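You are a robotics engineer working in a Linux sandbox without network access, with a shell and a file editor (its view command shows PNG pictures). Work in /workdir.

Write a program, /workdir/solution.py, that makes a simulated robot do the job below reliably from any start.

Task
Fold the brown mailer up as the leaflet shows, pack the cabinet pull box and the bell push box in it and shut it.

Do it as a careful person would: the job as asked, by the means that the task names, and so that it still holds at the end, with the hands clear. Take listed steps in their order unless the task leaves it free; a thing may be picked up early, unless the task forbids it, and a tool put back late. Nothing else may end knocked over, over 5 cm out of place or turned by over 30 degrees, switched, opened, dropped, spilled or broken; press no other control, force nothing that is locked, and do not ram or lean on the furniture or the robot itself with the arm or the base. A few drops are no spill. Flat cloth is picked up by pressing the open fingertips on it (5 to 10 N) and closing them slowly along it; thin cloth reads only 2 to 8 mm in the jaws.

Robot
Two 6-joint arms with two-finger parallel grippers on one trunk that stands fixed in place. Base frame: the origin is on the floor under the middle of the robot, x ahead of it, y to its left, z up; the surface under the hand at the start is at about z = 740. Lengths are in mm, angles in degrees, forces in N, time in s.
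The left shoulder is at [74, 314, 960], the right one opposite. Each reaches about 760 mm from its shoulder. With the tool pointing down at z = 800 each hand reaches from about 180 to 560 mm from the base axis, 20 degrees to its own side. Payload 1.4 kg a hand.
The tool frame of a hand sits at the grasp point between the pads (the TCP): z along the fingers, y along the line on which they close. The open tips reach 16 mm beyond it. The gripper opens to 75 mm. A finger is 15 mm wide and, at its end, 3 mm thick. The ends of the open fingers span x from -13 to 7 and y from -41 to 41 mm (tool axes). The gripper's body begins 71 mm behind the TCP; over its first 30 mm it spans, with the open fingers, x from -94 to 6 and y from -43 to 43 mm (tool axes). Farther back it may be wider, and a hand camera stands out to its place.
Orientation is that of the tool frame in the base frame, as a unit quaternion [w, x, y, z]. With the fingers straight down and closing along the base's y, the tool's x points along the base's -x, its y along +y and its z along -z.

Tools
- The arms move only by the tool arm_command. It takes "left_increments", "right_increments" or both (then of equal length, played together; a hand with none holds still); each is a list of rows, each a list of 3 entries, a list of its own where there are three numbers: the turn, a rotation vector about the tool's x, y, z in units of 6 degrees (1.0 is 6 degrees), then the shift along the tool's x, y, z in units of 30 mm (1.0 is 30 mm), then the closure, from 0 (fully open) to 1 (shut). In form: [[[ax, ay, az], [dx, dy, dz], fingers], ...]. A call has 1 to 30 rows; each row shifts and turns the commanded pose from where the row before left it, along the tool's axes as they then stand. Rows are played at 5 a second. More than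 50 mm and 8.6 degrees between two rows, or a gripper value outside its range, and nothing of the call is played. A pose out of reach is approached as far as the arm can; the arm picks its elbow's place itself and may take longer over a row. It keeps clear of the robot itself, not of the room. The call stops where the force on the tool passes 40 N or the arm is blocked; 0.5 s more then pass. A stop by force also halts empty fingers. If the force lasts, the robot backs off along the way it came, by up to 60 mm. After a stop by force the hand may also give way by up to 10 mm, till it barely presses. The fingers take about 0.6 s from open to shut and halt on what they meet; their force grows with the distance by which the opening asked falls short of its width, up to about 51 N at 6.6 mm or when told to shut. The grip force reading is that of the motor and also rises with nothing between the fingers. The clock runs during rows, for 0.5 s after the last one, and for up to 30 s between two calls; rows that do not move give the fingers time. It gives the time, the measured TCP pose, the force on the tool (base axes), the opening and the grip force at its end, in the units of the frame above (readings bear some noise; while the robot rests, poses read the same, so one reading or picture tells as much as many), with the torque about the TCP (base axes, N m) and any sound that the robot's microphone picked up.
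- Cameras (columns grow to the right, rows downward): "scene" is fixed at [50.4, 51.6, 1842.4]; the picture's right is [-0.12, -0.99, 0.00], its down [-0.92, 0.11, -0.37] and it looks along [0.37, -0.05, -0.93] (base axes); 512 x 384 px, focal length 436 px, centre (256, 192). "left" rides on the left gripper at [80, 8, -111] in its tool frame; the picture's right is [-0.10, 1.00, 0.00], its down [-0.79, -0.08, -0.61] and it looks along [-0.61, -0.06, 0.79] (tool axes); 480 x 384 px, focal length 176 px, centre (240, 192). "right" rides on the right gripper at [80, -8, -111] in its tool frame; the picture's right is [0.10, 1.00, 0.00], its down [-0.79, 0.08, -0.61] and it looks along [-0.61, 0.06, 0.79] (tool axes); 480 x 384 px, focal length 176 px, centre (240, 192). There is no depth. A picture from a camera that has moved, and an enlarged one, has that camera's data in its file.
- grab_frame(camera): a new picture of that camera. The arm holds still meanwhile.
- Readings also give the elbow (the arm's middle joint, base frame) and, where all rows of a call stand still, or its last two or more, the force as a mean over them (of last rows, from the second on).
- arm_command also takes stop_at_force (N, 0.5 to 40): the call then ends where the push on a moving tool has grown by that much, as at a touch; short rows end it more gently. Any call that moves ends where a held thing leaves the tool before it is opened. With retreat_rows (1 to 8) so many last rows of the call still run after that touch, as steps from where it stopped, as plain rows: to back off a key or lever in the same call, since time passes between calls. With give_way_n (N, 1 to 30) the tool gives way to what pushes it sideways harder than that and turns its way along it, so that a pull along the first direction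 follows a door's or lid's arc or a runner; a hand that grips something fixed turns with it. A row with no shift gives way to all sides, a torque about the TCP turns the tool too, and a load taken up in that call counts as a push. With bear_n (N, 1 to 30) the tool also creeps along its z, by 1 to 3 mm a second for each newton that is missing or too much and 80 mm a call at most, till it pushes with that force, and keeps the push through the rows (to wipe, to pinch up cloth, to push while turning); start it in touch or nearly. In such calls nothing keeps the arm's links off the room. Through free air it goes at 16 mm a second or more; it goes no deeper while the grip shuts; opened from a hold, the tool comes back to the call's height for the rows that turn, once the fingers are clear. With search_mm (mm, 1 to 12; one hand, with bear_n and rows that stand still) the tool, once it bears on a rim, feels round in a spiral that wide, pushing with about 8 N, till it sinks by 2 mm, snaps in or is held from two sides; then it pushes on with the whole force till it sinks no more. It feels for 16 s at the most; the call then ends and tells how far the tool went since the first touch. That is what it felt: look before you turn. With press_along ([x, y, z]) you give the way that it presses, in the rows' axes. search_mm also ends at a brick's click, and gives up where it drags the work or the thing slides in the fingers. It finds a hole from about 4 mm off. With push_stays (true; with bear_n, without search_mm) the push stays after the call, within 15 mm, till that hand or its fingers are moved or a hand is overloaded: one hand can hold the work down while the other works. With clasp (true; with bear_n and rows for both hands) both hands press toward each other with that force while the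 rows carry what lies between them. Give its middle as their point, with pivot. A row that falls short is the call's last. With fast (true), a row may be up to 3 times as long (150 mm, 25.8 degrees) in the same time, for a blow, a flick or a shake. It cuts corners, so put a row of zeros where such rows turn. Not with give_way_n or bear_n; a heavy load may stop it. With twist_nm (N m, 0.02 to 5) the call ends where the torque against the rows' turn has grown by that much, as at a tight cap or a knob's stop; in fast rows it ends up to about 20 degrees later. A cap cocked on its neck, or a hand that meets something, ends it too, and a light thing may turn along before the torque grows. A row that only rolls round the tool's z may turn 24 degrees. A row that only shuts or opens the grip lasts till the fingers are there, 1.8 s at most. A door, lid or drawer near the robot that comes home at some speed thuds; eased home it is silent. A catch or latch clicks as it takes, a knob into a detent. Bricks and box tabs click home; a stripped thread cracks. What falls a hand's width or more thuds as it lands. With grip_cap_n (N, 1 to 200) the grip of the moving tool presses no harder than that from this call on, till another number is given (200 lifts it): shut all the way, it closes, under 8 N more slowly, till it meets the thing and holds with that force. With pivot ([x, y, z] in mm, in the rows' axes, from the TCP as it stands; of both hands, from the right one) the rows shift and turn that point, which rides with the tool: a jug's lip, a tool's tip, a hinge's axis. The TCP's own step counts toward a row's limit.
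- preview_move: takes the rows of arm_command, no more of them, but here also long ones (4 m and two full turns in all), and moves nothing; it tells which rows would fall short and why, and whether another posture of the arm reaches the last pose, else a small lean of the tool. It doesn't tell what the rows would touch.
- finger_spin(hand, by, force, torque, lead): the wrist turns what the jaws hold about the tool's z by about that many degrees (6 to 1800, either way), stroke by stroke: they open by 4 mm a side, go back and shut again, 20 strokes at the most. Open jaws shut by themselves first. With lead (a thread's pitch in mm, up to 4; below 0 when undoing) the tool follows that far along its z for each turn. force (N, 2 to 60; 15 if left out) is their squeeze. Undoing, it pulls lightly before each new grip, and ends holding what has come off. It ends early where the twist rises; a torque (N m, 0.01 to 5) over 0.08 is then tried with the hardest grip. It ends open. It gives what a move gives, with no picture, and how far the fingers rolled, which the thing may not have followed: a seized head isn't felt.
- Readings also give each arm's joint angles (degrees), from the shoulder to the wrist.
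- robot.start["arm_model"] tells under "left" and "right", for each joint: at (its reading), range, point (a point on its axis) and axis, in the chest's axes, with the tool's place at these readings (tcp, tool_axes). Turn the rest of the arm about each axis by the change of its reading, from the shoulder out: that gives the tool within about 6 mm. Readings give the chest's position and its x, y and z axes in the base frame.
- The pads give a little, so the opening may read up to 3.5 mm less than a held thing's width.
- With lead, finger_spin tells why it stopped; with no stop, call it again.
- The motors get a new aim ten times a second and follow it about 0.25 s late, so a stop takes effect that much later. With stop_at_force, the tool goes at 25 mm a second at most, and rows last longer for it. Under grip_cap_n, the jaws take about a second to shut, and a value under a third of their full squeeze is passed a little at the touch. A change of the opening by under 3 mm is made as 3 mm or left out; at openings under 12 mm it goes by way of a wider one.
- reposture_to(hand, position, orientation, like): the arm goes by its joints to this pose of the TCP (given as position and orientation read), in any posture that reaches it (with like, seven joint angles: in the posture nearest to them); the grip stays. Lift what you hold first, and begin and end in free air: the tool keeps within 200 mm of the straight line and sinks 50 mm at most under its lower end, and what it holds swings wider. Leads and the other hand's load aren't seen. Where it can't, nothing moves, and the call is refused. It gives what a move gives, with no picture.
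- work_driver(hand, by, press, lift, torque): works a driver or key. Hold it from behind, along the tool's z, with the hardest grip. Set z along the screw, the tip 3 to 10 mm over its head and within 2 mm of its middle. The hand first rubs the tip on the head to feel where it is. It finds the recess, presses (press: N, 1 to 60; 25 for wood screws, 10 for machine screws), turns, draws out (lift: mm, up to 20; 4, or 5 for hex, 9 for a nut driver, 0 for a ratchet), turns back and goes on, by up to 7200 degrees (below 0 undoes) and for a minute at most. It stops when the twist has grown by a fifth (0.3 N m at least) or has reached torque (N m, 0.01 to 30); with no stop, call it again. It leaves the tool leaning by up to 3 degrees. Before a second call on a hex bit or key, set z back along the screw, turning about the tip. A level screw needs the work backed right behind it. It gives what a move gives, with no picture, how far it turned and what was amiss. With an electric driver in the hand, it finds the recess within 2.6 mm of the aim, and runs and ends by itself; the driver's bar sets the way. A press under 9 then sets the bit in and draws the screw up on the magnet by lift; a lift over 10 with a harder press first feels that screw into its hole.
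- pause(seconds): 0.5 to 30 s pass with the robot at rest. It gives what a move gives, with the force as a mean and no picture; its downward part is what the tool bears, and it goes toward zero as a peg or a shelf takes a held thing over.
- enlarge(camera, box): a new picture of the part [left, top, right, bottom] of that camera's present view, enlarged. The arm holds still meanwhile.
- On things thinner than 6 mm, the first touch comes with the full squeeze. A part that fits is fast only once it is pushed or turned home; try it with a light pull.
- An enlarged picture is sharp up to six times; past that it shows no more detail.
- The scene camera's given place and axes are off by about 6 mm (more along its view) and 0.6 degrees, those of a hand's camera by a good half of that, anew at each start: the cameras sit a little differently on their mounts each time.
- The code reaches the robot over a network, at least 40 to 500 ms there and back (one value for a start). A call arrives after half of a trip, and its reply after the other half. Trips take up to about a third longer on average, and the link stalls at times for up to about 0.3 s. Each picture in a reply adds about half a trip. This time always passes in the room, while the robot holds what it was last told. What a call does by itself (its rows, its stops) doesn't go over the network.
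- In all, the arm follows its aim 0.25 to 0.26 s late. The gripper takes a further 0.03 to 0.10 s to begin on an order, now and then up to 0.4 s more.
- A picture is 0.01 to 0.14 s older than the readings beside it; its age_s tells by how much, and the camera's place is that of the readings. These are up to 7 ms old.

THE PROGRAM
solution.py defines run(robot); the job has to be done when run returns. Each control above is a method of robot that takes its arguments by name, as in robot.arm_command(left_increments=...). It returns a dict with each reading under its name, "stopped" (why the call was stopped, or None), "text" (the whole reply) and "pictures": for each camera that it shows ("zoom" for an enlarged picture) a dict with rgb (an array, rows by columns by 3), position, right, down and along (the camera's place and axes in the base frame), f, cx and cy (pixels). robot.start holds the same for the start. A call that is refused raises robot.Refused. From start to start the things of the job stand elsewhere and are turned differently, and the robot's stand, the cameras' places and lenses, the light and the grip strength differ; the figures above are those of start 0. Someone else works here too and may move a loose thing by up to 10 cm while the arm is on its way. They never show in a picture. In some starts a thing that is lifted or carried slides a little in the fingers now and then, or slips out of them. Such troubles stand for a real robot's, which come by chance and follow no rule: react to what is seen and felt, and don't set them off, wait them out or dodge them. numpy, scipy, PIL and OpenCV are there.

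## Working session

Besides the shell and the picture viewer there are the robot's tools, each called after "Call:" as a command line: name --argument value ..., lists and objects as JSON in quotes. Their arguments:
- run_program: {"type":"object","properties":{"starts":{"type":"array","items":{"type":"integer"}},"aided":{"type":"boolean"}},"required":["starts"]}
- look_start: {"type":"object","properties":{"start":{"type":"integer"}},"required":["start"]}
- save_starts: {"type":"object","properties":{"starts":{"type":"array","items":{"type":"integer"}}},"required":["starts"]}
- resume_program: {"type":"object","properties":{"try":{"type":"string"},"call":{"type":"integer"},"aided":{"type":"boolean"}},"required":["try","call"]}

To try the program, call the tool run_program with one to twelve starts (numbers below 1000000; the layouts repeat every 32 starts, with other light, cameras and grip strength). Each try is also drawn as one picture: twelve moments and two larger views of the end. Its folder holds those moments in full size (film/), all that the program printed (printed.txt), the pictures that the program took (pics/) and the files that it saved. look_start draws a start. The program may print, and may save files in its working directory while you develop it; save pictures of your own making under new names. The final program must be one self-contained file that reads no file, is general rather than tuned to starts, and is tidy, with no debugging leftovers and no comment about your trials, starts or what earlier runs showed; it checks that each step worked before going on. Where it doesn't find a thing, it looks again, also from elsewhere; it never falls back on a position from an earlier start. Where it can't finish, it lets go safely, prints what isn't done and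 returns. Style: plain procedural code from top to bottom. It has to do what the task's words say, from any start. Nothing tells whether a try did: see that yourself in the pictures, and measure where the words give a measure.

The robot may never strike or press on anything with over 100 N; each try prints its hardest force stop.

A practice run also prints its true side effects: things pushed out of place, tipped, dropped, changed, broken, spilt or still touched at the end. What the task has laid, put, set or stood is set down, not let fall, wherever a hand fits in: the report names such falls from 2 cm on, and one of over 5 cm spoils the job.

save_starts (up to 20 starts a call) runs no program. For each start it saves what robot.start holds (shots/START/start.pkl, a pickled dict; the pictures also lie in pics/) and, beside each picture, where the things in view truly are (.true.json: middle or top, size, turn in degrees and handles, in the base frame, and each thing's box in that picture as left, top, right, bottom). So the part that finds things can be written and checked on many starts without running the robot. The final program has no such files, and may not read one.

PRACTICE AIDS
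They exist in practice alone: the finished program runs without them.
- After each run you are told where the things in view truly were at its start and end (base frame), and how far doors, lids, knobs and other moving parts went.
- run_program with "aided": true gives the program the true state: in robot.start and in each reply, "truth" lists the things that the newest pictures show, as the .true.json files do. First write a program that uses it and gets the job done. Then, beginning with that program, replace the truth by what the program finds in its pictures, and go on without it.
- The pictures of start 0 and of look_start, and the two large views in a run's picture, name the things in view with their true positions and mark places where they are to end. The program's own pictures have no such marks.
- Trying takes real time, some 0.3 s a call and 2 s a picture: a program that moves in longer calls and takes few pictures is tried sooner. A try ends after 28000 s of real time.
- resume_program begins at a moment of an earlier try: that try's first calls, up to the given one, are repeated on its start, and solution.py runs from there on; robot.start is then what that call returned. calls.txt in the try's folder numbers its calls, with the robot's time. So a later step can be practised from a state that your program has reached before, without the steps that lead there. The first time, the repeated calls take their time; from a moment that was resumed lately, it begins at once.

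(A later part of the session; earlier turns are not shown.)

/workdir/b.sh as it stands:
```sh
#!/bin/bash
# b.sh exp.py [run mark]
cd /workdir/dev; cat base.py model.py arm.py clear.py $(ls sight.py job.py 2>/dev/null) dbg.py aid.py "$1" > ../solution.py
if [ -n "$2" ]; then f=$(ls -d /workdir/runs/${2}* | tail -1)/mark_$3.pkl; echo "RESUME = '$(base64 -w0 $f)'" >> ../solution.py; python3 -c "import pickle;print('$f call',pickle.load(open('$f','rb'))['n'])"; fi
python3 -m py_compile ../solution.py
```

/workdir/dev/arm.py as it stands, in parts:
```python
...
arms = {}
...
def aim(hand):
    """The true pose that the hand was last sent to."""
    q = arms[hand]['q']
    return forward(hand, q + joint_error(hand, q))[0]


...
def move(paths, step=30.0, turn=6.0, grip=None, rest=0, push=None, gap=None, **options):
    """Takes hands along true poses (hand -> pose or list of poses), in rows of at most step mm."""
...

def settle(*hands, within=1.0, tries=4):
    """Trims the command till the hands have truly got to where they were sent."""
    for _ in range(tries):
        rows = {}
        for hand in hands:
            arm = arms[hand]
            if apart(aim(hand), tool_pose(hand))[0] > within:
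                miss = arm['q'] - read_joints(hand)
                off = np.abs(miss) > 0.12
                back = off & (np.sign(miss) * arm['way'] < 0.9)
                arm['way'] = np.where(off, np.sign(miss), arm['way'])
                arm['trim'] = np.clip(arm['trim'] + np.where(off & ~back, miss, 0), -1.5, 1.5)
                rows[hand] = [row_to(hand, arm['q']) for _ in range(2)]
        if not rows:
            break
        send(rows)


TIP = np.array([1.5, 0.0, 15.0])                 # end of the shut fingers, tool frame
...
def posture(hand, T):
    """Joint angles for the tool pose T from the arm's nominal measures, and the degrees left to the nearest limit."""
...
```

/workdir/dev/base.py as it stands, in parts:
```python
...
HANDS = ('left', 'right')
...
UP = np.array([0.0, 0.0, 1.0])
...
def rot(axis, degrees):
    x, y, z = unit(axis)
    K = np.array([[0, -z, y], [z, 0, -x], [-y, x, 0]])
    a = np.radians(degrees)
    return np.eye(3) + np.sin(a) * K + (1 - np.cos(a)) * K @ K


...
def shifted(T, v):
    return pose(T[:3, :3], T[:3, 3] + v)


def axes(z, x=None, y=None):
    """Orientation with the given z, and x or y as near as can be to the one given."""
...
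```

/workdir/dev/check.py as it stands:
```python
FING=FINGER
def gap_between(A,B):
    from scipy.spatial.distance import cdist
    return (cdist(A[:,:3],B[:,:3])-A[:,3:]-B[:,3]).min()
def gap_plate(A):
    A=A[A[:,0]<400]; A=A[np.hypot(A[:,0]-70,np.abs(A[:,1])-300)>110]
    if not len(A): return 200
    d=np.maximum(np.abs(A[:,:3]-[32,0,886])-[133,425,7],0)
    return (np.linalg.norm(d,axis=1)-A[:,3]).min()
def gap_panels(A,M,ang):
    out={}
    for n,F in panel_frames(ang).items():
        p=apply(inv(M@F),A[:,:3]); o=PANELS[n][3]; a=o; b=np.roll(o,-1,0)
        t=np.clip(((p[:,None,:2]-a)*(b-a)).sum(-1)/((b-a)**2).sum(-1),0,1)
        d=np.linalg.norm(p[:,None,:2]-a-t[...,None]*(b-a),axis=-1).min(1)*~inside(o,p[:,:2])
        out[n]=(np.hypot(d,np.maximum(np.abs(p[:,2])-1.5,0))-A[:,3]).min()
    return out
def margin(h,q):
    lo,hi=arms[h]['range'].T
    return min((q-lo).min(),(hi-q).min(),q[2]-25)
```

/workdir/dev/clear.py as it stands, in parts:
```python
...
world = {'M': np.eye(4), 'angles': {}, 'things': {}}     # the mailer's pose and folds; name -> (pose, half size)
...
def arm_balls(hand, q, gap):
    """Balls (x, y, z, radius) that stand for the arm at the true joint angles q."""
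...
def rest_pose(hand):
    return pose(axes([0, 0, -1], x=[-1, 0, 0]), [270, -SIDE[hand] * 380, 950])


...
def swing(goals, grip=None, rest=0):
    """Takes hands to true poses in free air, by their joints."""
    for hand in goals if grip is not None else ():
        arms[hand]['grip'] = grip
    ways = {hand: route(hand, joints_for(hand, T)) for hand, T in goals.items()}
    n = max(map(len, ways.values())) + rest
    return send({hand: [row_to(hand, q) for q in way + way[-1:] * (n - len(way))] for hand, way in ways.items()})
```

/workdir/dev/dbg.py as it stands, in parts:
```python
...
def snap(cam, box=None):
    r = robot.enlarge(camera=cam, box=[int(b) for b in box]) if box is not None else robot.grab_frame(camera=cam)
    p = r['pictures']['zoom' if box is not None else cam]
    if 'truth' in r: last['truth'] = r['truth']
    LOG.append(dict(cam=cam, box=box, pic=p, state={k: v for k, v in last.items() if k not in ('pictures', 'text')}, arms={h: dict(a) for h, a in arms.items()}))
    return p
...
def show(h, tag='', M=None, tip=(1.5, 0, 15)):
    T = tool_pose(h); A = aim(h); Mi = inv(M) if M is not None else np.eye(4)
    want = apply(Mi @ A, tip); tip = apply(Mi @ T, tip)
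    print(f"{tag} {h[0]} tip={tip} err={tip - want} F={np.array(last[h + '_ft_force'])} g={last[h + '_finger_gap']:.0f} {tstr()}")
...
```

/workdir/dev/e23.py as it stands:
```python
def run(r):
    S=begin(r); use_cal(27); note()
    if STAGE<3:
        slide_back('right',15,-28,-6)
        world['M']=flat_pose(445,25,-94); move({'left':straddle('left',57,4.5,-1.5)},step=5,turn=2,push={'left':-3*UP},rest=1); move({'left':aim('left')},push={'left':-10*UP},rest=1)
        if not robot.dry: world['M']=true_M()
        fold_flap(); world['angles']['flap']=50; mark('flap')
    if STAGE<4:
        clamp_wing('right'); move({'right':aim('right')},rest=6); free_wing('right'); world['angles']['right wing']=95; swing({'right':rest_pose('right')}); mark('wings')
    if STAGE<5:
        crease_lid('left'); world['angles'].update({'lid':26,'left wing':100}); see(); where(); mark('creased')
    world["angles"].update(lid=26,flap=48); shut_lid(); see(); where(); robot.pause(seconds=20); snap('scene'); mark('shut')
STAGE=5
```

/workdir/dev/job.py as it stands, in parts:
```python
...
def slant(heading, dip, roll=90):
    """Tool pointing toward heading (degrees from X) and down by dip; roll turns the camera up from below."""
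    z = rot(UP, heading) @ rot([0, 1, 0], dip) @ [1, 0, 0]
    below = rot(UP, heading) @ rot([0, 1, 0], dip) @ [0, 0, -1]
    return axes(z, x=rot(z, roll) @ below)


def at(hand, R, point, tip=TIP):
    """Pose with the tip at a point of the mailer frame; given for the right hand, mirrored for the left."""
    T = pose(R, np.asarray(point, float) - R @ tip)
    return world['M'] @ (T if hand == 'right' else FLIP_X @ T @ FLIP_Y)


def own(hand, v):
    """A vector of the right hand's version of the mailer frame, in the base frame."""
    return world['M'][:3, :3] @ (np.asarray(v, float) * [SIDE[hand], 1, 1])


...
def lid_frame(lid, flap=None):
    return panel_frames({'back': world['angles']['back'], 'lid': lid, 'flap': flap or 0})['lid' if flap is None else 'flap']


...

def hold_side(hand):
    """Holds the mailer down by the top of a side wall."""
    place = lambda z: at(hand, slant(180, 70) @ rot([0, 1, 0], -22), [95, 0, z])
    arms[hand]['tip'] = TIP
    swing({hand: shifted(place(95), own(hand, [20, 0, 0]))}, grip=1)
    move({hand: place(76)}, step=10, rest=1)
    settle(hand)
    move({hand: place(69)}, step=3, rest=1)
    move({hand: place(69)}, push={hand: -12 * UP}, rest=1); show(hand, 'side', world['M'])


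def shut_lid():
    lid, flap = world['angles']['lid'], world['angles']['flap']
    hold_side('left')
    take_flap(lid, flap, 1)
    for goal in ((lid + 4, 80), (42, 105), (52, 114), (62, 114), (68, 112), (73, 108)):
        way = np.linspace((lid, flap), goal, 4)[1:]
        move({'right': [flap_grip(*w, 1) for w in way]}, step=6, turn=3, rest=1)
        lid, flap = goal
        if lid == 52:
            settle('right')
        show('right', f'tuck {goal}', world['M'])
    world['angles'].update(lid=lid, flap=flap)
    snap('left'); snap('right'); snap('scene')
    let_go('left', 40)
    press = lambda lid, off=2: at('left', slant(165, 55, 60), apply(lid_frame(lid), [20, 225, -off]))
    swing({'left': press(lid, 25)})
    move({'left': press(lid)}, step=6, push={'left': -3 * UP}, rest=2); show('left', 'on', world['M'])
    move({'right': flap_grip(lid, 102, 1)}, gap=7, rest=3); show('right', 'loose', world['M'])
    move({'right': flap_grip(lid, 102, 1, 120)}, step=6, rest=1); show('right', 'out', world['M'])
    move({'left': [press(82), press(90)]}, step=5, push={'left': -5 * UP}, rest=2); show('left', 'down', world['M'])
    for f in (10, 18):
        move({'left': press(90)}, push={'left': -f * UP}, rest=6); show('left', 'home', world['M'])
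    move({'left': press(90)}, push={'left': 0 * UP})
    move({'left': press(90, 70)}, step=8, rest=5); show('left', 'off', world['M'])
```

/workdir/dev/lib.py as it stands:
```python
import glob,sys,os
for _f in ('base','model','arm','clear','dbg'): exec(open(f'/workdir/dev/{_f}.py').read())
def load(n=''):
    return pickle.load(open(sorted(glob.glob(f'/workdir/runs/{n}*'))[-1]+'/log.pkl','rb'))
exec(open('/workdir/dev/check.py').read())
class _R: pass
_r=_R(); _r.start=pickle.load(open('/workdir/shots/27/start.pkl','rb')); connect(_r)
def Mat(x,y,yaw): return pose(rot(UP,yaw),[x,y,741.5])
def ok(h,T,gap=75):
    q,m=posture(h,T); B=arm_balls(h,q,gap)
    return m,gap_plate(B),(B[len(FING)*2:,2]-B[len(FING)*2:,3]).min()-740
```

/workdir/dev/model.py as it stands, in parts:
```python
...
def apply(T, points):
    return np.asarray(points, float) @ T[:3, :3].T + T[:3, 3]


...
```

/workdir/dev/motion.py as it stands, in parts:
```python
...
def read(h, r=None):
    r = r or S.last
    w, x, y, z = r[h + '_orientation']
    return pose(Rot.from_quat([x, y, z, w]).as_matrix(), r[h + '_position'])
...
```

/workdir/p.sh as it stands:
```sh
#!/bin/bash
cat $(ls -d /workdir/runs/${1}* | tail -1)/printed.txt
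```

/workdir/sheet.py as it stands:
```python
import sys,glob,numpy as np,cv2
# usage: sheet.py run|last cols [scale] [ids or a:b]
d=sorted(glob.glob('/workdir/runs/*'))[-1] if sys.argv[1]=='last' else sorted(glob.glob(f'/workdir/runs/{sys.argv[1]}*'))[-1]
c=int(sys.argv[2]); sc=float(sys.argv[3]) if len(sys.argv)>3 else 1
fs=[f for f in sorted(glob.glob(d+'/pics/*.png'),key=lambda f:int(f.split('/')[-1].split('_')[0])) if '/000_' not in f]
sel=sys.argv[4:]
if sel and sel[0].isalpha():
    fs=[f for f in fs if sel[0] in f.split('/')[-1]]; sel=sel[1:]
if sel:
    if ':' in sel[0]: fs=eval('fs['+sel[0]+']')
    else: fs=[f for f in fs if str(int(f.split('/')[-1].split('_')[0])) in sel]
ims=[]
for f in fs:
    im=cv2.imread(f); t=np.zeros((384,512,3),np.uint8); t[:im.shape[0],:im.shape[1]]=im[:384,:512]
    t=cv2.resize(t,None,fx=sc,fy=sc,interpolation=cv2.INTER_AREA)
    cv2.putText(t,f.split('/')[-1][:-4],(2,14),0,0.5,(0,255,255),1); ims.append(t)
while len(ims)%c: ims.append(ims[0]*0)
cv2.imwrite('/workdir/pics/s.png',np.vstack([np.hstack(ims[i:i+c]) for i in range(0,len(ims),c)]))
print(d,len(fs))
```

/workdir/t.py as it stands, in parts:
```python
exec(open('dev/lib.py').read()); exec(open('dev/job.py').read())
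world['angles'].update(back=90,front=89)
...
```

Call:
resume_program --try "047_start27" --call 560 --aided true

```text
start 27: the program ran to its end; ended at 1084 s after 46 calls; force stops 0; side effects: none; picture: runs/048_start27/film.png
truly, at the start (base frame, mm): brown mailer middle [400.0, 18.0, 741.0], turned -85.0 degrees; cabinet pull box middle [483.0, 303.0, 750.0], turned 154.0 degrees; brown mailer inside top [404.0, 18.0, 743.0], turned -85.0 degrees; bell push box middle [556.0, -218.0, 750.0], turned -144.0 degrees; brown mailer left inner wall middle [384.0, 223.0, 741.0], turned to 0.0 degrees (shut 90.0, open 0.0); brown mailer right inner wall middle [417.0, -186.0, 741.0], turned to 0.0 degrees (shut 90.0, open 0.0); brown mailer left wall top middle [387.0, 186.0, 741.0], turned to 0.0 degrees (shut 90.0, open 0.0); brown mailer right wall top middle [414.0, -150.0, 741.0], turned to 0.0 degrees (shut 90.0, open 0.0); leaflet middle [755.0, -404.0, 873.0], turned -91.0 degrees; brown mailer left outer wall middle [390.0, 150.0, 741.0], turned to 0.0 degrees (shut 90.0, open 0.0); brown mailer right front ear middle [317.0, -112.0, 741.0], turned to -0.0 degrees (shut 90.0, open 0.0)
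truly, at the end (base frame, mm): brown mailer middle [452.0, -53.0, 741.0], turned -79.0 degrees; cabinet pull box middle [467.0, -49.0, 753.0], turned 99.0 degrees; bell push box middle [420.0, -66.0, 753.0], turned -80.0 degrees; brown mailer right wall top middle [470.0, -146.0, 809.0], turned to 89.0 degrees (shut 90.0, open 0.0); brown mailer right lid wing middle [467.0, -134.0, 832.0], turned to 99.7 degrees (shut 90.0, open 0.0); brown mailer right outer wall middle [471.0, -149.0, 775.0], turned to 89.6 degrees (shut 90.0, open 0.0); brown mailer tuck flap middle [397.0, -63.0, 883.0], turned to 58.1 degrees (shut 90.0, open 0.0); brown mailer front wall middle [392.0, -64.0, 775.0], turned to 90.6 degrees (shut 90.0, open 0.0); brown mailer left lid wing middle [436.0, 27.0, 832.0], turned to 102.9 degrees (shut 90.0, open 0.0); brown mailer left wall top middle [434.0, 41.0, 809.0], turned to 85.5 degrees (shut 90.0, open 0.0); brown mailer lid middle [469.0, -50.0, 850.0], turned to 45.7 degrees (shut 90.0, open 0.0); brown mailer left outer wall middle [434.0, 44.0, 775.0], turned to 89.6 degrees (shut 90.0, open 0.0); brown mailer left inner wall middle [435.0, 37.0, 776.0], turned to 93.9 degrees (shut 90.0, open 0.0); brown mailer back wall middle [512.0, -41.0, 775.0], turned to 91.0 degrees (shut 90.0, open 0.0); leaflet middle [755.0, -404.0, 873.0], turned -91.0 degrees
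truly, parts that move: brown mailer left inner wall turns from 90 (shut) to 0 (open) degrees: 0 at the start, 0 to 94.1 on the way, 93.9 at the end; brown mailer right inner wall turns from 90 (shut) to 0 (open) degrees: 0 at the start, 0 to 90.3 on the way, 90.3 at the end; brown mailer left wall top turns from 90 (shut) to 0 (open) degrees: 0 at the start, 0 to 85.5 on the way, 85.5 at the end; brown mailer right wall top turns from 90 (shut) to 0 (open) degrees: 0 at the start, 0 to 89.1 on the way, 89 at the end; brown mailer left outer wall turns from 90 (shut) to 0 (open) degrees: 0 at the start, 0 to 90.4 on the way, 89.6 at the end; brown mailer right front ear turns from 90 (shut) to 0 (open) degrees: -0 at the start, -0 to 89.6 on the way, 89.6 at the end; brown mailer left lid wing turns from 90 (shut) to 0 (open) degrees: 172 at the start, 102.9 to 172 on the way, 102.9 at the end; brown mailer lid turns from 90 (shut) to 0 (open) degrees: -0.4 at the start, -0.4 to 75.6 on the way, 45.7 at the end
0
tuck (42, 105) r tip=[ 67.6 -28.8 136.2] err=[2.6 5.1 4.9] F=[ 7.6  0.8 -0.4] g=2 455,-4,744,-87,2 flap=102 LFE=90 LI=94 LO=90 LT=86 LW=103 lid=41 RFE=90 RI=90 RO=90 RT=89 RW=101
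tuck (52, 114) r tip=[ 64.2 -45.5 112.5] err=[-0.8 -6.2  0.2] F=[-1.3  0.7  0. ] g=2 455,-5,754,-86,7 flap=100 LFE=90 LI=94 LO=90 LT=86 LW=103 lid=61 RFE=90 RI=90 RO=90 RT=89 RW=103
tuck (62, 114) r tip=[ 64.5 -57.8 109.4] err=[ -0.5 -12.1  15.3] F=[6.7 0.4 0.8] g=2 452,-7,756,-88,7 flap=100 LFE=90 LI=94 LO=90 LT=86 LW=103 lid=62 RFE=90 RI=90 RO=90 RT=89 RW=104
tuck (68, 112) r tip=[ 66.6 -62.1 105. ] err=[  1.6 -13.1  22.3] F=[ 2.4 -3.5  9.5] g=3 451,-8,756,-89,8 flap=100 LFE=90 LI=94 LO=90 LT=86 LW=103 lid=62 RFE=90 RI=90 RO=90 RT=89 RW=104
tuck (73, 108) r tip=[ 67.8 -63.5 101.5] err=[  2.8 -11.5  28.6] F=[ 2.3 -6.6 12. ] g=3 451,-8,756,-89,7 flap=99 LFE=90 LI=94 LO=90 LT=86 LW=103 lid=63 RFE=90 RI=90 RO=90 RT=89 RW=102
on l tip=[-18.7 -23.2 109.5] err=[ 1.3  7.1 12.3] F=[ 3.6  2.6 12.3] g=0 479,-2,770,-89,18 back=91 flap=92 front=91 LI=94 LO=90 LT=86 LW=103 lid=72 RO=90 RT=89 RW=103
loose r tip=[ 68.4 -50.5  73.1] err=[3.4 4.5 0.1] F=[-5.9  0.4  1.3] g=8 457,5,743,-87,1 back=91 flap=92 front=91 LI=94 LO=90 LT=86 LW=103 lid=72 RO=90 RT=89 RW=100
out r tip=[119.5 -51.6  73.5] err=[-0.5  3.4  0.5] F=[-4.4  5.   0.7] g=8 448,-36,741,-81,0 back=91 flap=93 front=91 LI=94 LO=90 LT=86 LW=103 lid=70 RO=90 RT=89 RW=100
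down l tip=[-14.  -28.6  88.2] err=[ 6.   6.5 19.2] F=[-1.4  3.  14.9] g=0 448,-37,741,-81,0 back=91 flap=88 front=91 LI=94 LO=90 LT=86 LW=103 lid=75 RO=90 RT=89 RW=100
home l tip=[-14.  -29.8  86. ] err=[ 6.   5.2 17. ] F=[ 0.1  2.3 18.8] g=0 448,-37,741,-81,0 back=91 flap=87 front=91 LI=94 LO=90 LT=86 LW=103 lid=76 RO=90 RT=89 RW=100
home l tip=[-15.5 -33.3  82.3] err=[ 4.5  1.8 13.3] F=[-3.   3.2 24.5] g=0 448,-38,741,-81,0 back=91 flap=87 front=91 LI=94 LO=90 LT=86 LW=103 lid=76 RO=90 RT=89 RW=100
off l tip=[-15.2 -36.6 138. ] err=[ 4.8 -1.6  1. ] F=[-0.5  1.  -2.6] g=0 448,-39,741,-81,0 back=91 flap=87 front=91 LI=94 LO=90 LT=86 LW=103 lid=75 RO=90 RT=89 RW=100
  >> stopped in row 6 (right hand): the held thing left the tool; the commanded pose is now the measured one
see 452,-53,741,-79,0 back=91 flap=58 front=91 LI=94 LO=90 LT=86 LW=103 lid=46 RO=90 RT=89 RW=100
    cabinet pull box [-0.8 15.3 11.5] 178 0
    bell push box [  7.1 -34.1  11.5] -1 0
[shut call 606 t=1063] 452,-53,741,-79,0 back=91 flap=58 front=91 LI=94 LO=90 LT=86 LW=103 lid=46 RO=90 RT=89 RW=100
```

```bash
cd /workdir && ./p.sh | cut -c1-200 | sed 's/ LI=94 LO=90 LT=85//; s/RI=90 RO=90 RT=89//' | head -4; python3 sheet.py last 3 1.0
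```

```text
side l tip=[-94.3   0.2  67.7] err=[ 0.7  0.2 -1.3] F=[ 1.2 -0.1 13.1] g=0 451,0,741,-90,0 back=91 flap=48 front=90 LFE=90 LW=103 lid=26 RI=90 RT=89 RW=100
pinch r tip=[ 65.2 -18.6 181.9] err=[ 0.2 -0.2 -0.3] F=[0.6 0.1 0. ] g=2 451,0,742,-90,0 back=91 flap=48 front=90 LFE=90 LW=103 lid=26 RI=90 RT=89 RW=100
tuck (30, 80) r tip=[ 65.  -21.1 161.4] err=[0.  4.1 1.1] F=[-1.3 -0.4  0.3] g=2 456,-1,743,-87,1 back=91 flap=76 front=90 LFE=90 LW=103 lid=32 RFE=90 RT=89 RW=100
tuck (42, 105) r tip=[ 67.6 -28.8 136.2] err=[2.6 5.1 4.9] F=[ 7.6  0.8 -0.4] g=2 455,-4,744,-87,2 flap=102 LFE=90 LI=94 LO=90 LT=86 LW=103 lid=41 RFE=90  RW=101
/workdir/runs/048_start27 6
```

View /workdir/pics/s.png

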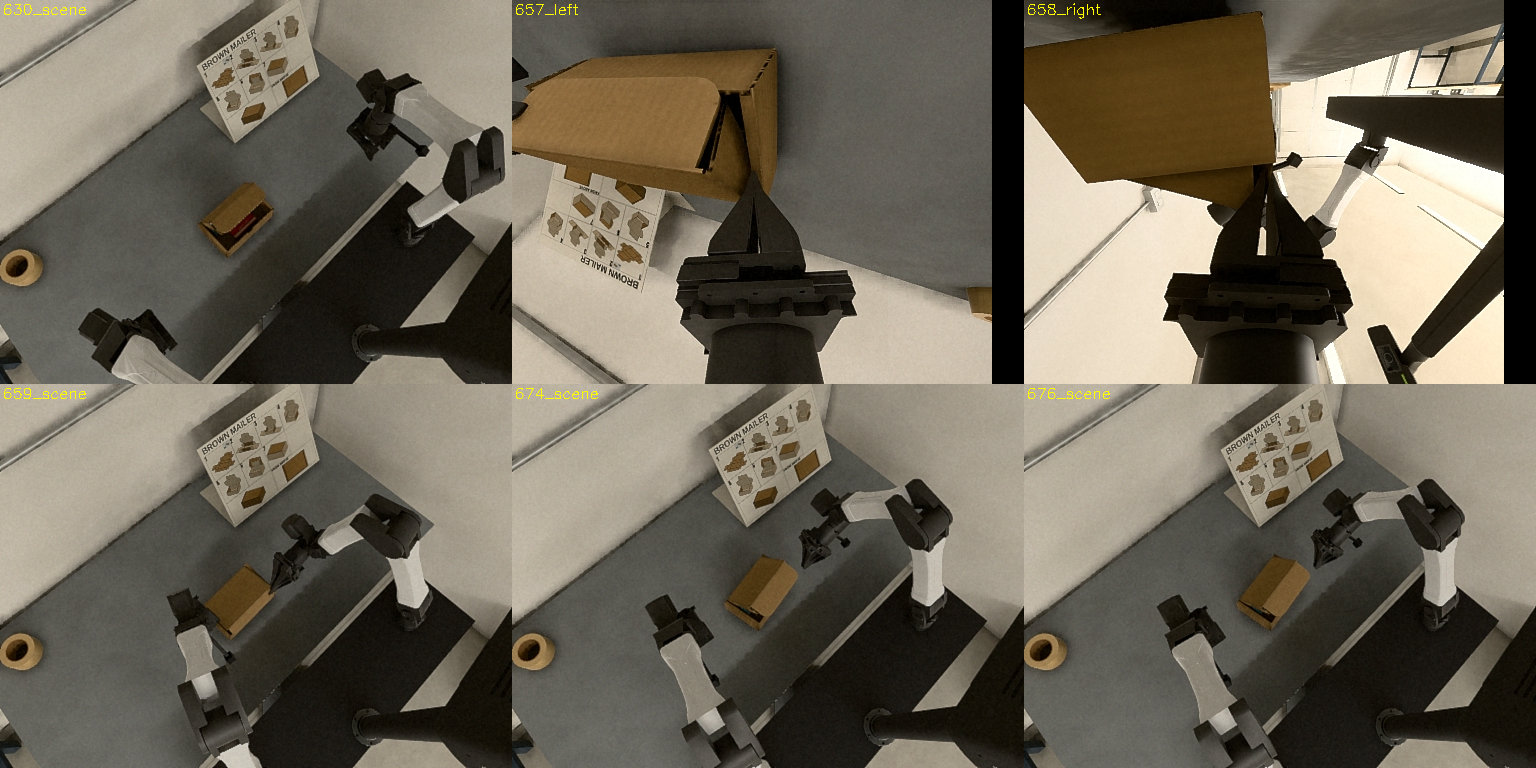

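```bash
cd /workdir
python3 - <<'EOF'
s=open('dev/arm.py').read()
s=s.replace("def settle(*hands, within=1.0, tries=4):","def settle(*hands, within=1.0, tries=4, most=1.5):").replace("0), -1.5, 1.5)","0), -most, most)")
open('dev/arm.py','w').write(s)
s=open('dev/job.py').read()
c=s.index("def hold_side")
s=s[:c]+'''def shut_lid():
    lid, flap = world['angles']['lid'], world['angles']['flap']
    nudge = lambda lid, flap, off=5: at('right', slant(128, 42), apply(lid_frame(lid, flap), [0, 247.6 + 32, -off]))
    stop = lambda y, z: at('left', slant(178, 50, 0), [-5, y, z])
    for hand in HANDS:
        arms[hand]['tip'] = TIP
    swing({'right': nudge(lid, flap, 40)}, grip=1)
    move({'right': nudge(lid, flap, 10)}, step=12, rest=1)
    settle('right')
    move({'right': [nudge(*w) for w in np.linspace((lid, flap), (47, flap + 8), 4)]}, step=6, push={'right': -1.5 * UP}, rest=1); show('right', 'tipped', world['M'])
    lid, flap = 47, flap + 8
    world['angles'].update(lid=lid, flap=flap)
    swing({'left': stop(90, 100)}, grip=1)
    move({'left': stop(76, 52)}, step=12, rest=1)
    settle('left')
    move({'left': stop(69, 52)}, step=3, rest=1)
    move({'left': aim('left')}, push={'left': own('left', [0, -1.5, 0])}); show('left', 'stop', world['M'])
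    for goal in ((49, 72), (51, 88), (53, 103), (55, 116), (60, 117), (66, 115), (72, 111), (75, 106)):
        way = np.linspace((lid, flap), goal, 3)[1:]
        lid, flap = goal
        force = np.interp(flap, [50, 100], [1, 6])
        normal = own('right', lid_frame(lid, flap)[:3, 2])
        move({'right': [nudge(*w) for w in way], 'left': [aim('left')] * 2}, step=6, rest=1,
             push={'right': force * normal - 2 * UP, 'left': -force * normal * [1, 1, 0]})
        settle('right', within=2, tries=2, most=5)
        show('right', f'tuck {goal}', world['M']); show('left', '    ', world['M'])
    world['angles'].update(lid=lid, flap=flap)
    snap('left'); snap('right'); snap('scene')
    arms['right']['trim'] = np.zeros(6)
    move({'right': nudge(lid, 98), 'left': aim('left')}, push={'right': -1 * UP, 'left': 0 * UP}, rest=2); show('right', 'eased', world['M'])
    move({'right': shifted(nudge(lid, 98, 30), 15 * UP), 'left': stop(80, 60)}, step=8, push={'right': 0 * UP}, rest=5); show('right', 'free', world['M'])
    move({'left': stop(85, 120)}, step=15)
    swing({'left': rest_pose('left')})
    press = lambda lid, off=2: at('right', slant(128, 60), apply(lid_frame(lid), [0, 228, -off]))
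    move({'right': [shifted(aim('right'), 70 * UP), press(65, 20)]}, step=15); show('right', 'over', world['M'])
    move({'right': [press(72), press(82), press(90)]}, step=5, push={'right': -4 * UP}, rest=2); show('right', 'down', world['M'])
    for f in (10, 18):
        move({'right': press(90)}, push={'right': -f * UP}, rest=10); show('right', 'home', world['M'])
    move({'right': press(90)}, push={'right': 0 * UP})
    move({'right': press(90, 70)}, step=8, rest=5); show('right', 'off', world['M'])
'''
open('dev/job.py','w').write(s)
EOF
./b.sh e23.py 047 creased && python3 dry.py 27 | grep -E '!!|dry|reach|Error'
```

```text
/workdir/runs/047_start27/mark_creased.pkl call 560
  !! call 11 arms,plate,jl,jr [15. 88. 40. 32.]  
  !! call 12 arms,plate,jl,jr [17. 88. 40. 32.]  
  !! call 13 panels {'r:flap': 2}
  !! call 13 arms,plate,jl,jr [23. 88. 40. 31.]  
  !! call 14 panels {'r:flap': -6}
  !! call 15 panels {'r:flap': -7}
  !! call 24 panels {'r:lid': -1}
dry ok, t= 1072.2
```

Call:
resume_program --try "047_start27" --call 560 --aided true

```text
start 27: the program ran to its end; ended at 1096 s after 56 calls; force stops 0; side effects: none; picture: runs/049_start27/film.png
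truly, at the start (base frame, mm): brown mailer middle [400.0, 18.0, 741.0], turned -85.0 degrees; cabinet pull box middle [483.0, 303.0, 750.0], turned 154.0 degrees; brown mailer inside top [404.0, 18.0, 743.0], turned -85.0 degrees; bell push box middle [556.0, -218.0, 750.0], turned -144.0 degrees; brown mailer left inner wall middle [384.0, 223.0, 741.0], turned to 0.0 degrees (shut 90.0, open 0.0); brown mailer right inner wall middle [417.0, -186.0, 741.0], turned to 0.0 degrees (shut 90.0, open 0.0); brown mailer left wall top middle [387.0, 186.0, 741.0], turned to 0.0 degrees (shut 90.0, open 0.0); brown mailer right wall top middle [414.0, -150.0, 741.0], turned to 0.0 degrees (shut 90.0, open 0.0); leaflet middle [755.0, -404.0, 873.0], turned -91.0 degrees; brown mailer left outer wall middle [390.0, 150.0, 741.0], turned to 0.0 degrees (shut 90.0, open 0.0); brown mailer right front ear middle [317.0, -112.0, 741.0], turned to -0.0 degrees (shut 90.0, open 0.0)
truly, at the end (base frame, mm): brown mailer middle [494.0, 0.0, 741.0], turned -82.0 degrees; cabinet pull box middle [528.0, 6.0, 753.0], turned 98.0 degrees; bell push box middle [481.0, -8.0, 753.0], turned -82.0 degrees; brown mailer left wall top middle [481.0, 94.0, 809.0], turned to 85.3 degrees (shut 90.0, open 0.0); brown mailer left lid wing middle [496.0, 82.0, 853.0], turned to 103.1 degrees (shut 90.0, open 0.0); brown mailer left outer wall middle [481.0, 97.0, 775.0], turned to 89.6 degrees (shut 90.0, open 0.0); brown mailer left inner wall middle [482.0, 90.0, 776.0], turned to 94.1 degrees (shut 90.0, open 0.0); brown mailer right wall top middle [507.0, -95.0, 809.0], turned to 89.0 degrees (shut 90.0, open 0.0); brown mailer right lid wing middle [517.0, -81.0, 852.0], turned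 to 99.7 degrees (shut 90.0, open 0.0); brown mailer right outer wall middle [507.0, -98.0, 775.0], turned to 89.6 degrees (shut 90.0, open 0.0); brown mailer right inner wall middle [506.0, -91.0, 776.0], turned to 90.4 degrees (shut 90.0, open 0.0); brown mailer tuck flap middle [473.0, -3.0, 920.0], turned to 57.1 degrees (shut 90.0, open 0.0); brown mailer front wall middle [433.0, -9.0, 775.0], turned to 89.4 degrees (shut 90.0, open 0.0)
truly, parts that move: brown mailer left inner wall turns from 90 (shut) to 0 (open) degrees: 0 at the start, 0 to 94.1 on the way, 94.1 at the end; brown mailer right inner wall turns from 90 (shut) to 0 (open) degrees: 0 at the start, 0 to 90.4 on the way, 90.4 at the end; brown mailer left wall top turns from 90 (shut) to 0 (open) degrees: 0 at the start, 0 to 85.3 on the way, 85.3 at the end; brown mailer right wall top turns from 90 (shut) to 0 (open) degrees: 0 at the start, 0 to 89.1 on the way, 89 at the end; brown mailer left outer wall turns from 90 (shut) to 0 (open) degrees: 0 at the start, 0 to 89.6 on the way, 89.6 at the end; brown mailer right front ear turns from 90 (shut) to 0 (open) degrees: -0 at the start, -0 to -0 on the way, -0 at the end; brown mailer left lid wing turns from 90 (shut) to 0 (open) degrees: 103.5 at the start, 103.1 to 103.5 on the way, 103.1 at the end; brown mailer right lid wing turns from 90 (shut) to 0 (open) degrees: 99.8 at the start, 99.7 to 99.8 on the way, 99.7 at the end
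0,0 back=91 flap=115 front=90 LI=94 LO=90 LT=85 LW=103 lid=42 RI=90 RO=90 RT=89 RW=100
tuck (66, 115) r tip=[  3.2 -51.1  80.9] err=[ 3.2  0.7 -2.5] F=[-3.1  0.   1. ] g=0 452,-1,741,-86,0 back=91 flap=115 front=90 LI=94 LO=90 LT=85 LW=103 lid=49 RI=90 RO=90 RT=89 RW=100
     l tip=[ 6.6 63.6 51. ] err=[ 1.6 -5.4 -1. ] F=[2.7 1.9 0.1] g=0 452,-1,741,-86,0 back=91 flap=115 front=90 LI=94 LO=90 LT=85 LW=103 lid=49 RI=90 RO=90 RT=89 RW=100
tuck (72, 111) r tip=[  3.9 -51.6  71.1] err=[ 3.9  3.5 -0.5] F=[-11.   -7.6   4.4] g=0 453,-1,741,-85,0 back=91 flap=115 front=90 LI=94 LO=90 LT=85 LW=103 lid=54 RI=90 RO=90 RT=89 RW=100
     l tip=[ 5.6 64.9 51. ] err=[ 0.6 -4.1 -1. ] F=[3.6 2.7 0.8] g=0 453,-1,741,-85,0 back=91 flap=115 front=90 LI=94 LO=90 LT=85 LW=103 lid=54 RI=90 RO=90 RT=89 RW=100
tuck (75, 106) r tip=[  3.4 -52.1  66.1] err=[3.4 5.9 0.2] F=[ 0.  -0.2  1. ] g=0 454,-1,741,-84,0 back=91 flap=115 front=90 LI=94 LO=90 LT=85 LW=103 lid=57 RI=90 RO=90 RT=89 RW=100
     l tip=[ 4.5 65.3 50.7] err=[-0.5 -3.7 -1.3] F=[3.9 2.5 1.2] g=0 454,-1,741,-84,0 back=91 flap=115 front=90 LI=94 LO=90 LT=85 LW=103 lid=57 RI=90 RO=90 RT=89 RW=100
eased r tip=[  4.8 -63.3  64.3] err=[ 4.8 -0.8 -2.4] F=[ 4.5  1.5 -1.8] g=0 454,-1,741,-83,0 back=91 flap=99 front=89 LI=94 LO=90 LT=85 LW=103 lid=42 RO=90
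free r tip=[  1.5 -87.   84.2] err=[ 1.5  0.3 -0.6] F=[ 3.2  2.  -2.8] g=0 454,-1,741,-83,0 back=91 flap=68 front=89 LI=94 LO=90 LT=85 LW=103 lid=32 RO=90
over r tip=[ -5.9 -16.5 134.3] err=[-5.9  3.7  7.1] F=[-5.4 -1.2  0.9] g=0 493,0,741,-83,0 back=91 flap=87 front=89 LI=94 LO=90 LT=85 LW=103 lid=37 RO=90
down r tip=[ 16.6 -52.5  50.5] err=[ 16.6 -14.4 -18.5] F=[0.2 0.  3.8] g=0 494,0,741,-83,0 back=91 flap=87 front=89 LI=94 LO=90 LT=85 LW=103 lid=45 RO=90
home r tip=[ 39.1 -78.7  19.3] err=[ 39.1 -40.6 -49.7] F=[-0.1 -0.7  1.4] g=0 494,0,741,-82,0 back=91 flap=68 front=89 LI=94 LO=90 LT=85 LW=103 lid=32 RO=90
home r tip=[  61.7 -103.1   -1.2] err=[ 61.7 -65.  -70.2] F=[1.  1.2 7.4] g=0 494,0,741,-82,0 back=91 flap=68 front=89 LI=94 LO=90 LT=85 LW=103 lid=32 RO=90
off r tip=[  2.2 -38.5 134.3] err=[ 2.2 -0.5 -2.7] F=[-1.  -0.3 -2.3] g=0 494,0,741,-82,0 back=90 flap=57 front=89 LI=94 LO=90 LT=85 LW=103 lid=25 RO=90
see 494,0,741,-82,0 flap=57 front=89 LI=94 LO=90 LT=85 LW=103 RI=90 RO=90 RT=89
    cabinet pull box [-2.1 34.8 11.5] 180 0
    bell push box [  5.5 -13.6  11.5] 0 0
[shut call 616 t=1075] 494,0,741,-82,0 flap=57 front=89 LI=94 LO=90 LT=85 LW=103 RI=90 RO=90 RT=89
```

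```bash
cd /workdir && ./p.sh | cut -c1-200 | sed 's/ LI=94//; s/ LO=90//; s/ LT=85//; s/ RI=90//; s/ RO=90//; s/ RT=89//; s/ LFE=90//; s/ RFE=90//' | head -12; python3 sheet.py last 3 1.0
```

```text
tipped r tip=[  5.8 -59.3 140.8] err=[ 5.8 -1.5 -5.2] F=[ 0.9 -1.6  5.1] g=0 451,0,741,-90,0 back=91 flap=51 front=90 LW=103 lid=48 RW=100
stop l tip=[ 3.8 69.3 48.9] err=[-1.2  0.3 -3.1] F=[ 6.4 -2.  -1.2] g=0 451,0,741,-90,0 back=91 flap=52 front=90 LW=103 lid=49 RW=100
tuck (49, 72) r tip=[  3.4 -59.9 129.1] err=[ 3.4 -1.6 -4. ] F=[-3.5 -2.7 -0.2] g=0 451,-1,741,-88,0 back=91 flap=65 front=90 LW=103 lid=53 RW=100
     l tip=[ 5.7 67.4 50.4] err=[ 0.7 -1.6 -1.6] F=[ 7.6 -0.9 -0.7] g=0 451,-1,741,-88,0 back=91 flap=65 front=90 LW=103 lid=53 RW=100
tuck (51, 88) r tip=[ -0.  -52.4 123.9] err=[-0.   3.4  2.7] F=[-5.2 -1.2  5.2] g=0 452,1,741,-89,0 back=91 flap=85 front=90 LW=103 lid=53 RW=100
     l tip=[ 5.9 66.6 50.4] err=[ 0.9 -2.4 -1.6] F=[ 4.9  0.9 -0.3] g=0 452,1,741,-89,0 back=91 flap=85 front=90 LW=103 lid=53 RW=100
tuck (53, 103) r tip=[ -1.1 -43.7 115.9] err=[-1.1  7.5  4.3] F=[-4.2 -0.9  2.6] g=0 450,1,741,-89,0 back=91 flap=115 front=90 LW=103 lid=40 RW=100
     l tip=[ 6.5 63.2 50.1] err=[ 1.5 -5.8 -1.9] F=[4.9 1.4 1.8] g=0 450,1,741,-89,0 back=91 flap=115 front=90 LW=103 lid=40 RW=100
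tuck (55, 116) r tip=[ -3.5 -46.7 106.6] err=[-3.5 -0.7  2. ] F=[-2.6  2.2  0. ] g=0 450,3,741,-90,0 back=91 flap=115 front=90 LW=103 lid=40 RW=100
     l tip=[ 6.7 63.4 50.5] err=[ 1.7 -5.6 -1.5] F=[ 8.6 -0.3  1. ] g=0 450,3,741,-90,0 back=91 flap=115 front=90 LW=103 lid=40 RW=100
tuck (60, 117) r tip=[ -3.7 -50.2  96.9] err=[-3.7 -1.9  1.9] F=[-7.  -0.5  4.9] g=0 450,3,741,-90,0 back=91 flap=115 front=90 LW=103 lid=42 RW=100
     l tip=[ 6.6 63.5 50.4] err=[ 1.6 -5.5 -1.6] F=[2.1 2.2 0.3] g=0 450,3,741,-90,0 back=91 flap=115 front=90 LW=103 lid=42 RW=100
/workdir/runs/049_start27 6
```

```bash
cd /workdir
python3 - <<'EOF'
s=open('dev/job.py').read()
c=s.index("def shut_lid")
s=s[:c]+'''def astride(lid, flap, gap=None, dip=None, on='flap'):
    """The right hand's pose and opening with one fingertip on the flap and the other on the lid."""
    front = apply(lid_frame(lid, flap), [10, 247.6 + 30, -2.5])
    back = apply(lid_frame(lid), [10, 247.6 - 36, -2.5])
    line = back - front
    gap = gap or np.linalg.norm(line)
    tilt = max(0, np.degrees(np.arctan2(line[2], line[1]))) if dip is None else 90 - dip
    R = rot([1, 0, 0], tilt) @ rot([0, 1, 0], 22) @ axes([0, 0, -1], x=[1, 0, 0])
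    point, side = (front, 1) if on == 'flap' else (back, -1)
    return at('right', R, point, [3, side * gap / 2, 15]), gap


def shut_lid():
    lid, flap = world['angles']['lid'], world['angles']['flap']
    stop = lambda y, z: at('left', slant(178, 50, 0), [5, y, z])
    for hand in HANDS:
        arms[hand]['tip'] = TIP
    first = astride(lid, flap, 58)[0]
    swing({'right': shifted(first, 45 * UP)}, grip=1 - 58 / 75)
    move({'right': shifted(first, 8 * UP)}, step=12, rest=1)
    settle('right')
    move({'right': [astride(*w, 58)[0] for w in np.linspace((lid, flap), (47, flap + 8), 4)]}, step=6, push={'right': -1.5 * UP}, rest=1); show('right', 'tipped', world['M'])
    lid, flap = 47, flap + 8
    world['angles'].update(lid=lid, flap=flap)
    swing({'left': stop(90, 100)}, grip=1)
    move({'left': stop(76, 52)}, step=12, rest=1)
    settle('left')
    move({'left': stop(68, 52)}, step=3, rest=1); show('left', 'stop', world['M'])
    for goal, force in (((49, 72), 2), ((51, 88), 4), ((53, 103), 3), ((55, 118), 0), ((62, 118), 0), ((70, 110), 0)):
        way = np.linspace((lid, flap), goal, 3)[1:]
        lid, flap = goal
        gap = min(58, astride(lid, flap)[1])
        normal = own('right', lid_frame(lid, flap)[:3, 2])
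        move({'right': [astride(*w, gap)[0] for w in way]}, step=5, gap=gap, rest=2, push={'right': force * normal - 2 * UP}, grip_cap_n=14)
        settle('right', within=2, tries=2, most=3)
        show('right', f'tuck {goal} {gap:.0f}', world['M'])
    world['angles'].update(lid=lid, flap=flap)
    snap('left'); snap('right'); snap('scene')
    arms['right']['trim'] = np.zeros(6)
    press = lambda lid, dip=70: astride(lid, 100, 75, dip, 'lid')[0]
    move({'right': press(71)}, step=3, gap=75, rest=2); show('right', 'open', world['M'])
    move({'right': [press(80, 75), press(90, 78)]}, step=5, push={'right': -4 * UP}, rest=2); show('right', 'down', world['M'])
    for f in (10, 18):
        move({'right': aim('right')}, push={'right': -f * UP}, rest=10); show('right', 'home', world['M'])
    move({'right': aim('right')}, push={'right': 0 * UP})
    move({'right': shifted(aim('right'), own('right', [0, -20, 70]))}, step=8, rest=5); show('right', 'off', world['M'])
    move({'left': [stop(80, 60), stop(85, 120)]}, step=15)
'''
open('dev/job.py','w').write(s)
EOF
./b.sh e23.py 047 creased && python3 dry.py 27 | grep -E '!!|dry|reach|Error|tuck|open'| cut -c1-120
```

```text
/workdir/runs/047_start27/mark_creased.pkl call 560
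  !! call 1 arms,plate,jl,jr [288. 110.  19.  -5.]  [ 34.  55.  20.  90.  71. -57.]
  !! call 2 arms,plate,jl,jr [284. 110.  19.   3.]  [ 34.  49.  39.  78.  71. -57.]
  !! call 4 arms,plate,jl,jr [11. 85. 20. 30.]  
  !! call 5 arms,plate,jl,jr [10. 90. 26. 30.]  
  !! call 6 arms,plate,jl,jr [  5. 111.  38.  30.]  
  !! call 7 arms,plate,jl,jr [ -2. 113.  41.  31.]  
tuck (49, 72) 56 r tip=[  8.6 -27.1 132.5] err=[0. 0. 0.] F=[3.2 0.5 0.9] g=56 451,0,741,-90,0 flap=48 front=90 LFE=90 L
  !! call 8 arms,plate,jl,jr [ -5. 113.  41.  35.]  
tuck (51, 88) 51 r tip=[  8.6 -27.  121.7] err=[0. 0. 0.] F=[3.2 0.5 0.9] g=51 451,0,741,-90,0 flap=48 front=90 LFE=90 L
  !! call 9 arms,plate,jl,jr [  1. 113.  41.  45.]  
tuck (53, 103) 45 r tip=[  8.6 -25.8 116.3] err=[0. 0. 0.] F=[3.2 0.5 0.9] g=45 451,0,741,-90,0 flap=48 front=90 LFE=90 
  !! call 10 arms,plate,jl,jr [ 14. 113.  41.  52.]  
tuck (55, 118) 39 r tip=[  8.6 -23.8 111.9] err=[0. 0. 0.] F=[3.2 0.5 0.9] g=39 451,0,741,-90,0 flap=48 front=90 LFE=90 
tuck (62, 118) 39 r tip=[  8.6 -28.7 101.1] err=[0. 0. 0.] F=[3.2 0.5 0.9] g=39 451,0,741,-90,0 flap=48 front=90 LFE=90 
tuck (70, 110) 42 r tip=[  8.6 -34.6  88.3] err=[0. 0. 0.] F=[3.2 0.5 0.9] g=42 451,0,741,-90,0 flap=48 front=90 LFE=90 
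open r tip=[  8.6 -51.7  84.1] err=[0. 0. 0.] F=[3.2 0.5 0.9] g=75 451,0,741,-90,0 flap=48 front=90 LFE=90 LI=94 LO=90 L
dry ok, t= 1060.8
```

```bash
cd /workdir && cat > t.py <<'EOF'
exec(open('dev/lib.py').read()); exec(open('dev/job.py').read())
world['angles'].update(back=90,front=89)
def ast(lid,flap,gap,X,lean,mt,cam=1):
    front = apply(lid_frame(lid, flap), [X, 247.6 + 30, -2.5]); back = apply(lid_frame(lid), [X, 247.6 - 36, -2.5]); line=back-front
    tilt = max(mt, np.degrees(np.arctan2(line[2], line[1])))
    R = rot([1, 0, 0], tilt) @ rot([0, 1, 0], lean) @ axes([0, 0, -1], x=[cam, 0, 0])
    return at('right', R, front, [3, cam*gap / 2, 15])
for M in ((450,0,-90),(430,0,-90)):
 world['M']=Mat(*M)
 for X,lean,mt,cam in ((10,22,0,1),(20,22,8,1),(20,32,8,1),(20,42,8,1),(20,32,8,-1),(20,42,8,-1)):
  for hd,dip,xs in ((178,50,5),(178,35,5),(184,35,0)):
    L=at('left', slant(hd, dip, 0), [xs, 68, 52]); ql,ml=posture('left',L); BL=arm_balls('left',ql,0)
    out=[];mm=[]
    for l,f,g in ((26,48,58),(47,56,58),(51,88,51),(55,118,39),(70,110,42)):
        q,m=posture('right',ast(l,f,g,X,lean,mt,cam)); B=arm_balls('right',q,g); mm.append(round(m))
        out.append(round((cdist(B[:,:3],BL[:,:3])-BL[:,3]-B[:,3,None]).min()))
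    print(M,X,lean,mt,cam,'|',hd,dip,xs,'left',round(ml),'gaps',out[1:],'right',mm)
EOF
python3 t.py
```

```text
(450, 0, -90) 10 22 0 1 | 178 50 5 left 25 gaps [16, 14, 33, 58] right [7, 30, 35, 60, 60]
(450, 0, -90) 10 22 0 1 | 178 35 5 left 39 gaps [25, 18, 36, 61] right [7, 30, 35, 60, 60]
(450, 0, -90) 10 22 0 1 | 184 35 0 left 29 gaps [26, 20, 39, 64] right [7, 30, 35, 60, 60]
(450, 0, -90) 20 22 8 1 | 178 50 5 left 25 gaps [23, 23, 34, 59] right [23, 42, 47, 61, 58]
(450, 0, -90) 20 22 8 1 | 178 35 5 left 39 gaps [38, 33, 40, 64] right [23, 42, 47, 61, 58]
(450, 0, -90) 20 22 8 1 | 184 35 0 left 29 gaps [39, 34, 42, 66] right [23, 42, 47, 61, 58]
(450, 0, -90) 20 32 8 1 | 178 50 5 left 25 gaps [25, 26, 36, 62] right [35, 52, 57, 64, 51]
(450, 0, -90) 20 32 8 1 | 178 35 5 left 39 gaps [43, 41, 47, 69] right [35, 52, 57, 64, 51]
(450, 0, -90) 20 32 8 1 | 184 35 0 left 29 gaps [44, 42, 49, 71] right [35, 52, 57, 64, 51]
(450, 0, -90) 20 42 8 1 | 178 50 5 left 25 gaps [26, 30, 39, 65] right [46, 56, 56, 60, 45]
(450, 0, -90) 20 42 8 1 | 178 35 5 left 39 gaps [47, 49, 56, 75] right [46, 56, 56, 60, 45]
(450, 0, -90) 20 42 8 1 | 184 35 0 left 29 gaps [47, 50, 57, 77] right [46, 56, 56, 60, 45]
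(450, 0, -90) 20 32 8 -1 | 178 50 5 left 25 gaps [31, 42, 50, 72] right [5, 3, 3, 3, 4]
(450, 0, -90) 20 32 8 -1 | 178 35 5 left 39 gaps [50, 59, 65, 77] right [5, 3, 3, 3, 4]
(450, 0, -90) 20 32 8 -1 | 184 35 0 left 29 gaps [49, 58, 65, 77] right [5, 3, 3, 3, 4]
(450, 0, -90) 20 42 8 -1 | 178 50 5 left 25 gaps [32, 46, 55, 73] right [6, 4, 4, 5, 6]
(450, 0, -90) 20 42 8 -1 | 178 35 5 left 39 gaps [50, 60, 66, 78] right [6, 4, 4, 5, 6]
(450, 0, -90) 20 42 8 -1 | 184 35 0 left 29 gaps [49, 59, 65, 77] right [6, 4, 4, 5, 6]
(430, 0, -90) 10 22 0 1 | 178 50 5 left 34 gaps [16, 14, 33, 58] right [15, 34, 39, 62, 56]
(430, 0, -90) 10 22 0 1 | 178 35 5 left 39 gaps [25, 18, 36, 61] right [15, 34, 39, 62, 56]
(430, 0, -90) 10 22 0 1 | 184 35 0 left 37 gaps [26, 20, 39, 64] right [15, 34, 39, 62, 56]
(430, 0, -90) 20 22 8 1 | 178 50 5 left 34 gaps [23, 23, 34, 59] right [30, 44, 49, 63, 54]
(430, 0, -90) 20 22 8 1 | 178 35 5 left 39 gaps [38, 33, 40, 64] right [30, 44, 49, 63, 54]
(430, 0, -90) 20 22 8 1 | 184 35 0 left 37 gaps [39, 34, 42, 66] right [30, 44, 49, 63, 54]
(430, 0, -90) 20 32 8 1 | 178 50 5 left 34 gaps [25, 26, 36, 62] right [41, 54, 59, 63, 47]
(430, 0, -90) 20 32 8 1 | 178 35 5 left 39 gaps [43, 41, 47, 69] right [41, 54, 59, 63, 47]
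(430, 0, -90) 20 32 8 1 | 184 35 0 left 37 gaps [44, 42, 49, 71] right [41, 54, 59, 63, 47]
(430, 0, -90) 20 42 8 1 | 178 50 5 left 34 gaps [26, 30, 39, 65] right [51, 57, 57, 56, 41]
(430, 0, -90) 20 42 8 1 | 178 35 5 left 39 gaps [47, 49, 56, 75] right [51, 57, 57, 56, 41]
(430, 0, -90) 20 42 8 1 | 184 35 0 left 37 gaps [47, 50, 57, 77] right [51, 57, 57, 56, 41]
(430, 0, -90) 20 32 8 -1 | 178 50 5 left 34 gaps [31, 42, 50, 72] right [4, 2, 1, 2, 3]
(430, 0, -90) 20 32 8 -1 | 178 35 5 left 39 gaps [50, 59, 65, 77] right [4, 2, 1, 2, 3]
(430, 0, -90) 20 32 8 -1 | 184 35 0 left 37 gaps [49, 58, 65, 77] right [4, 2, 1, 2, 3]
(430, 0, -90) 20 42 8 -1 | 178 50 5 left 34 gaps [32, 46, 55, 73] right [5, 2, 2, 3, 5]
(430, 0, -90) 20 42 8 -1 | 178 35 5 left 39 gaps [50, 60, 66, 78] right [5, 2, 2, 3, 5]
(430, 0, -90) 20 42 8 -1 | 184 35 0 left 37 gaps [49, 59, 65, 77] right [5, 2, 2, 3, 5]
```

```bash
cd /workdir && sed -i 's/\[10, 247.6 + 30, -2.5\]/[15, 247.6 + 30, -2.5]/; s/\[10, 247.6 - 36, -2.5\]/[15, 247.6 - 36, -2.5]/; s/tilt = max(0, np.degrees/tilt = max(6, np.degrees/; s/rot(\[0, 1, 0\], 22) @ axes(\[0, 0, -1\], x=\[1, 0, 0\])/rot([0, 1, 0], 28) @ axes([0, 0, -1], x=[1, 0, 0])/; s/slant(178, 50, 0), \[5, y, z\]/slant(180, 38, 0), [-3, y, z]/; s/\[3, side \* gap/[5, side * gap/' dev/job.py; ./b.sh e23.py 047 creased && python3 dry.py 27 | grep -E '!!|dry|reach|Error'| cut -c1-120
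```

```text
/workdir/runs/047_start27/mark_creased.pkl call 560
  !! call 5 arms,plate,jl,jr [ 24. 108.  37.  44.]  
  !! call 6 arms,plate,jl,jr [ 19. 113.  43.  44.]  
  !! call 7 arms,plate,jl,jr [ 12. 115.  43.  45.]  
  !! call 8 arms,plate,jl,jr [  6. 115.  43.  49.]  
  !! call 9 arms,plate,jl,jr [  7. 115.  43.  53.]  
  !! call 10 arms,plate,jl,jr [ 21. 115.  43.  58.]  
dry ok, t= 1061.6
```

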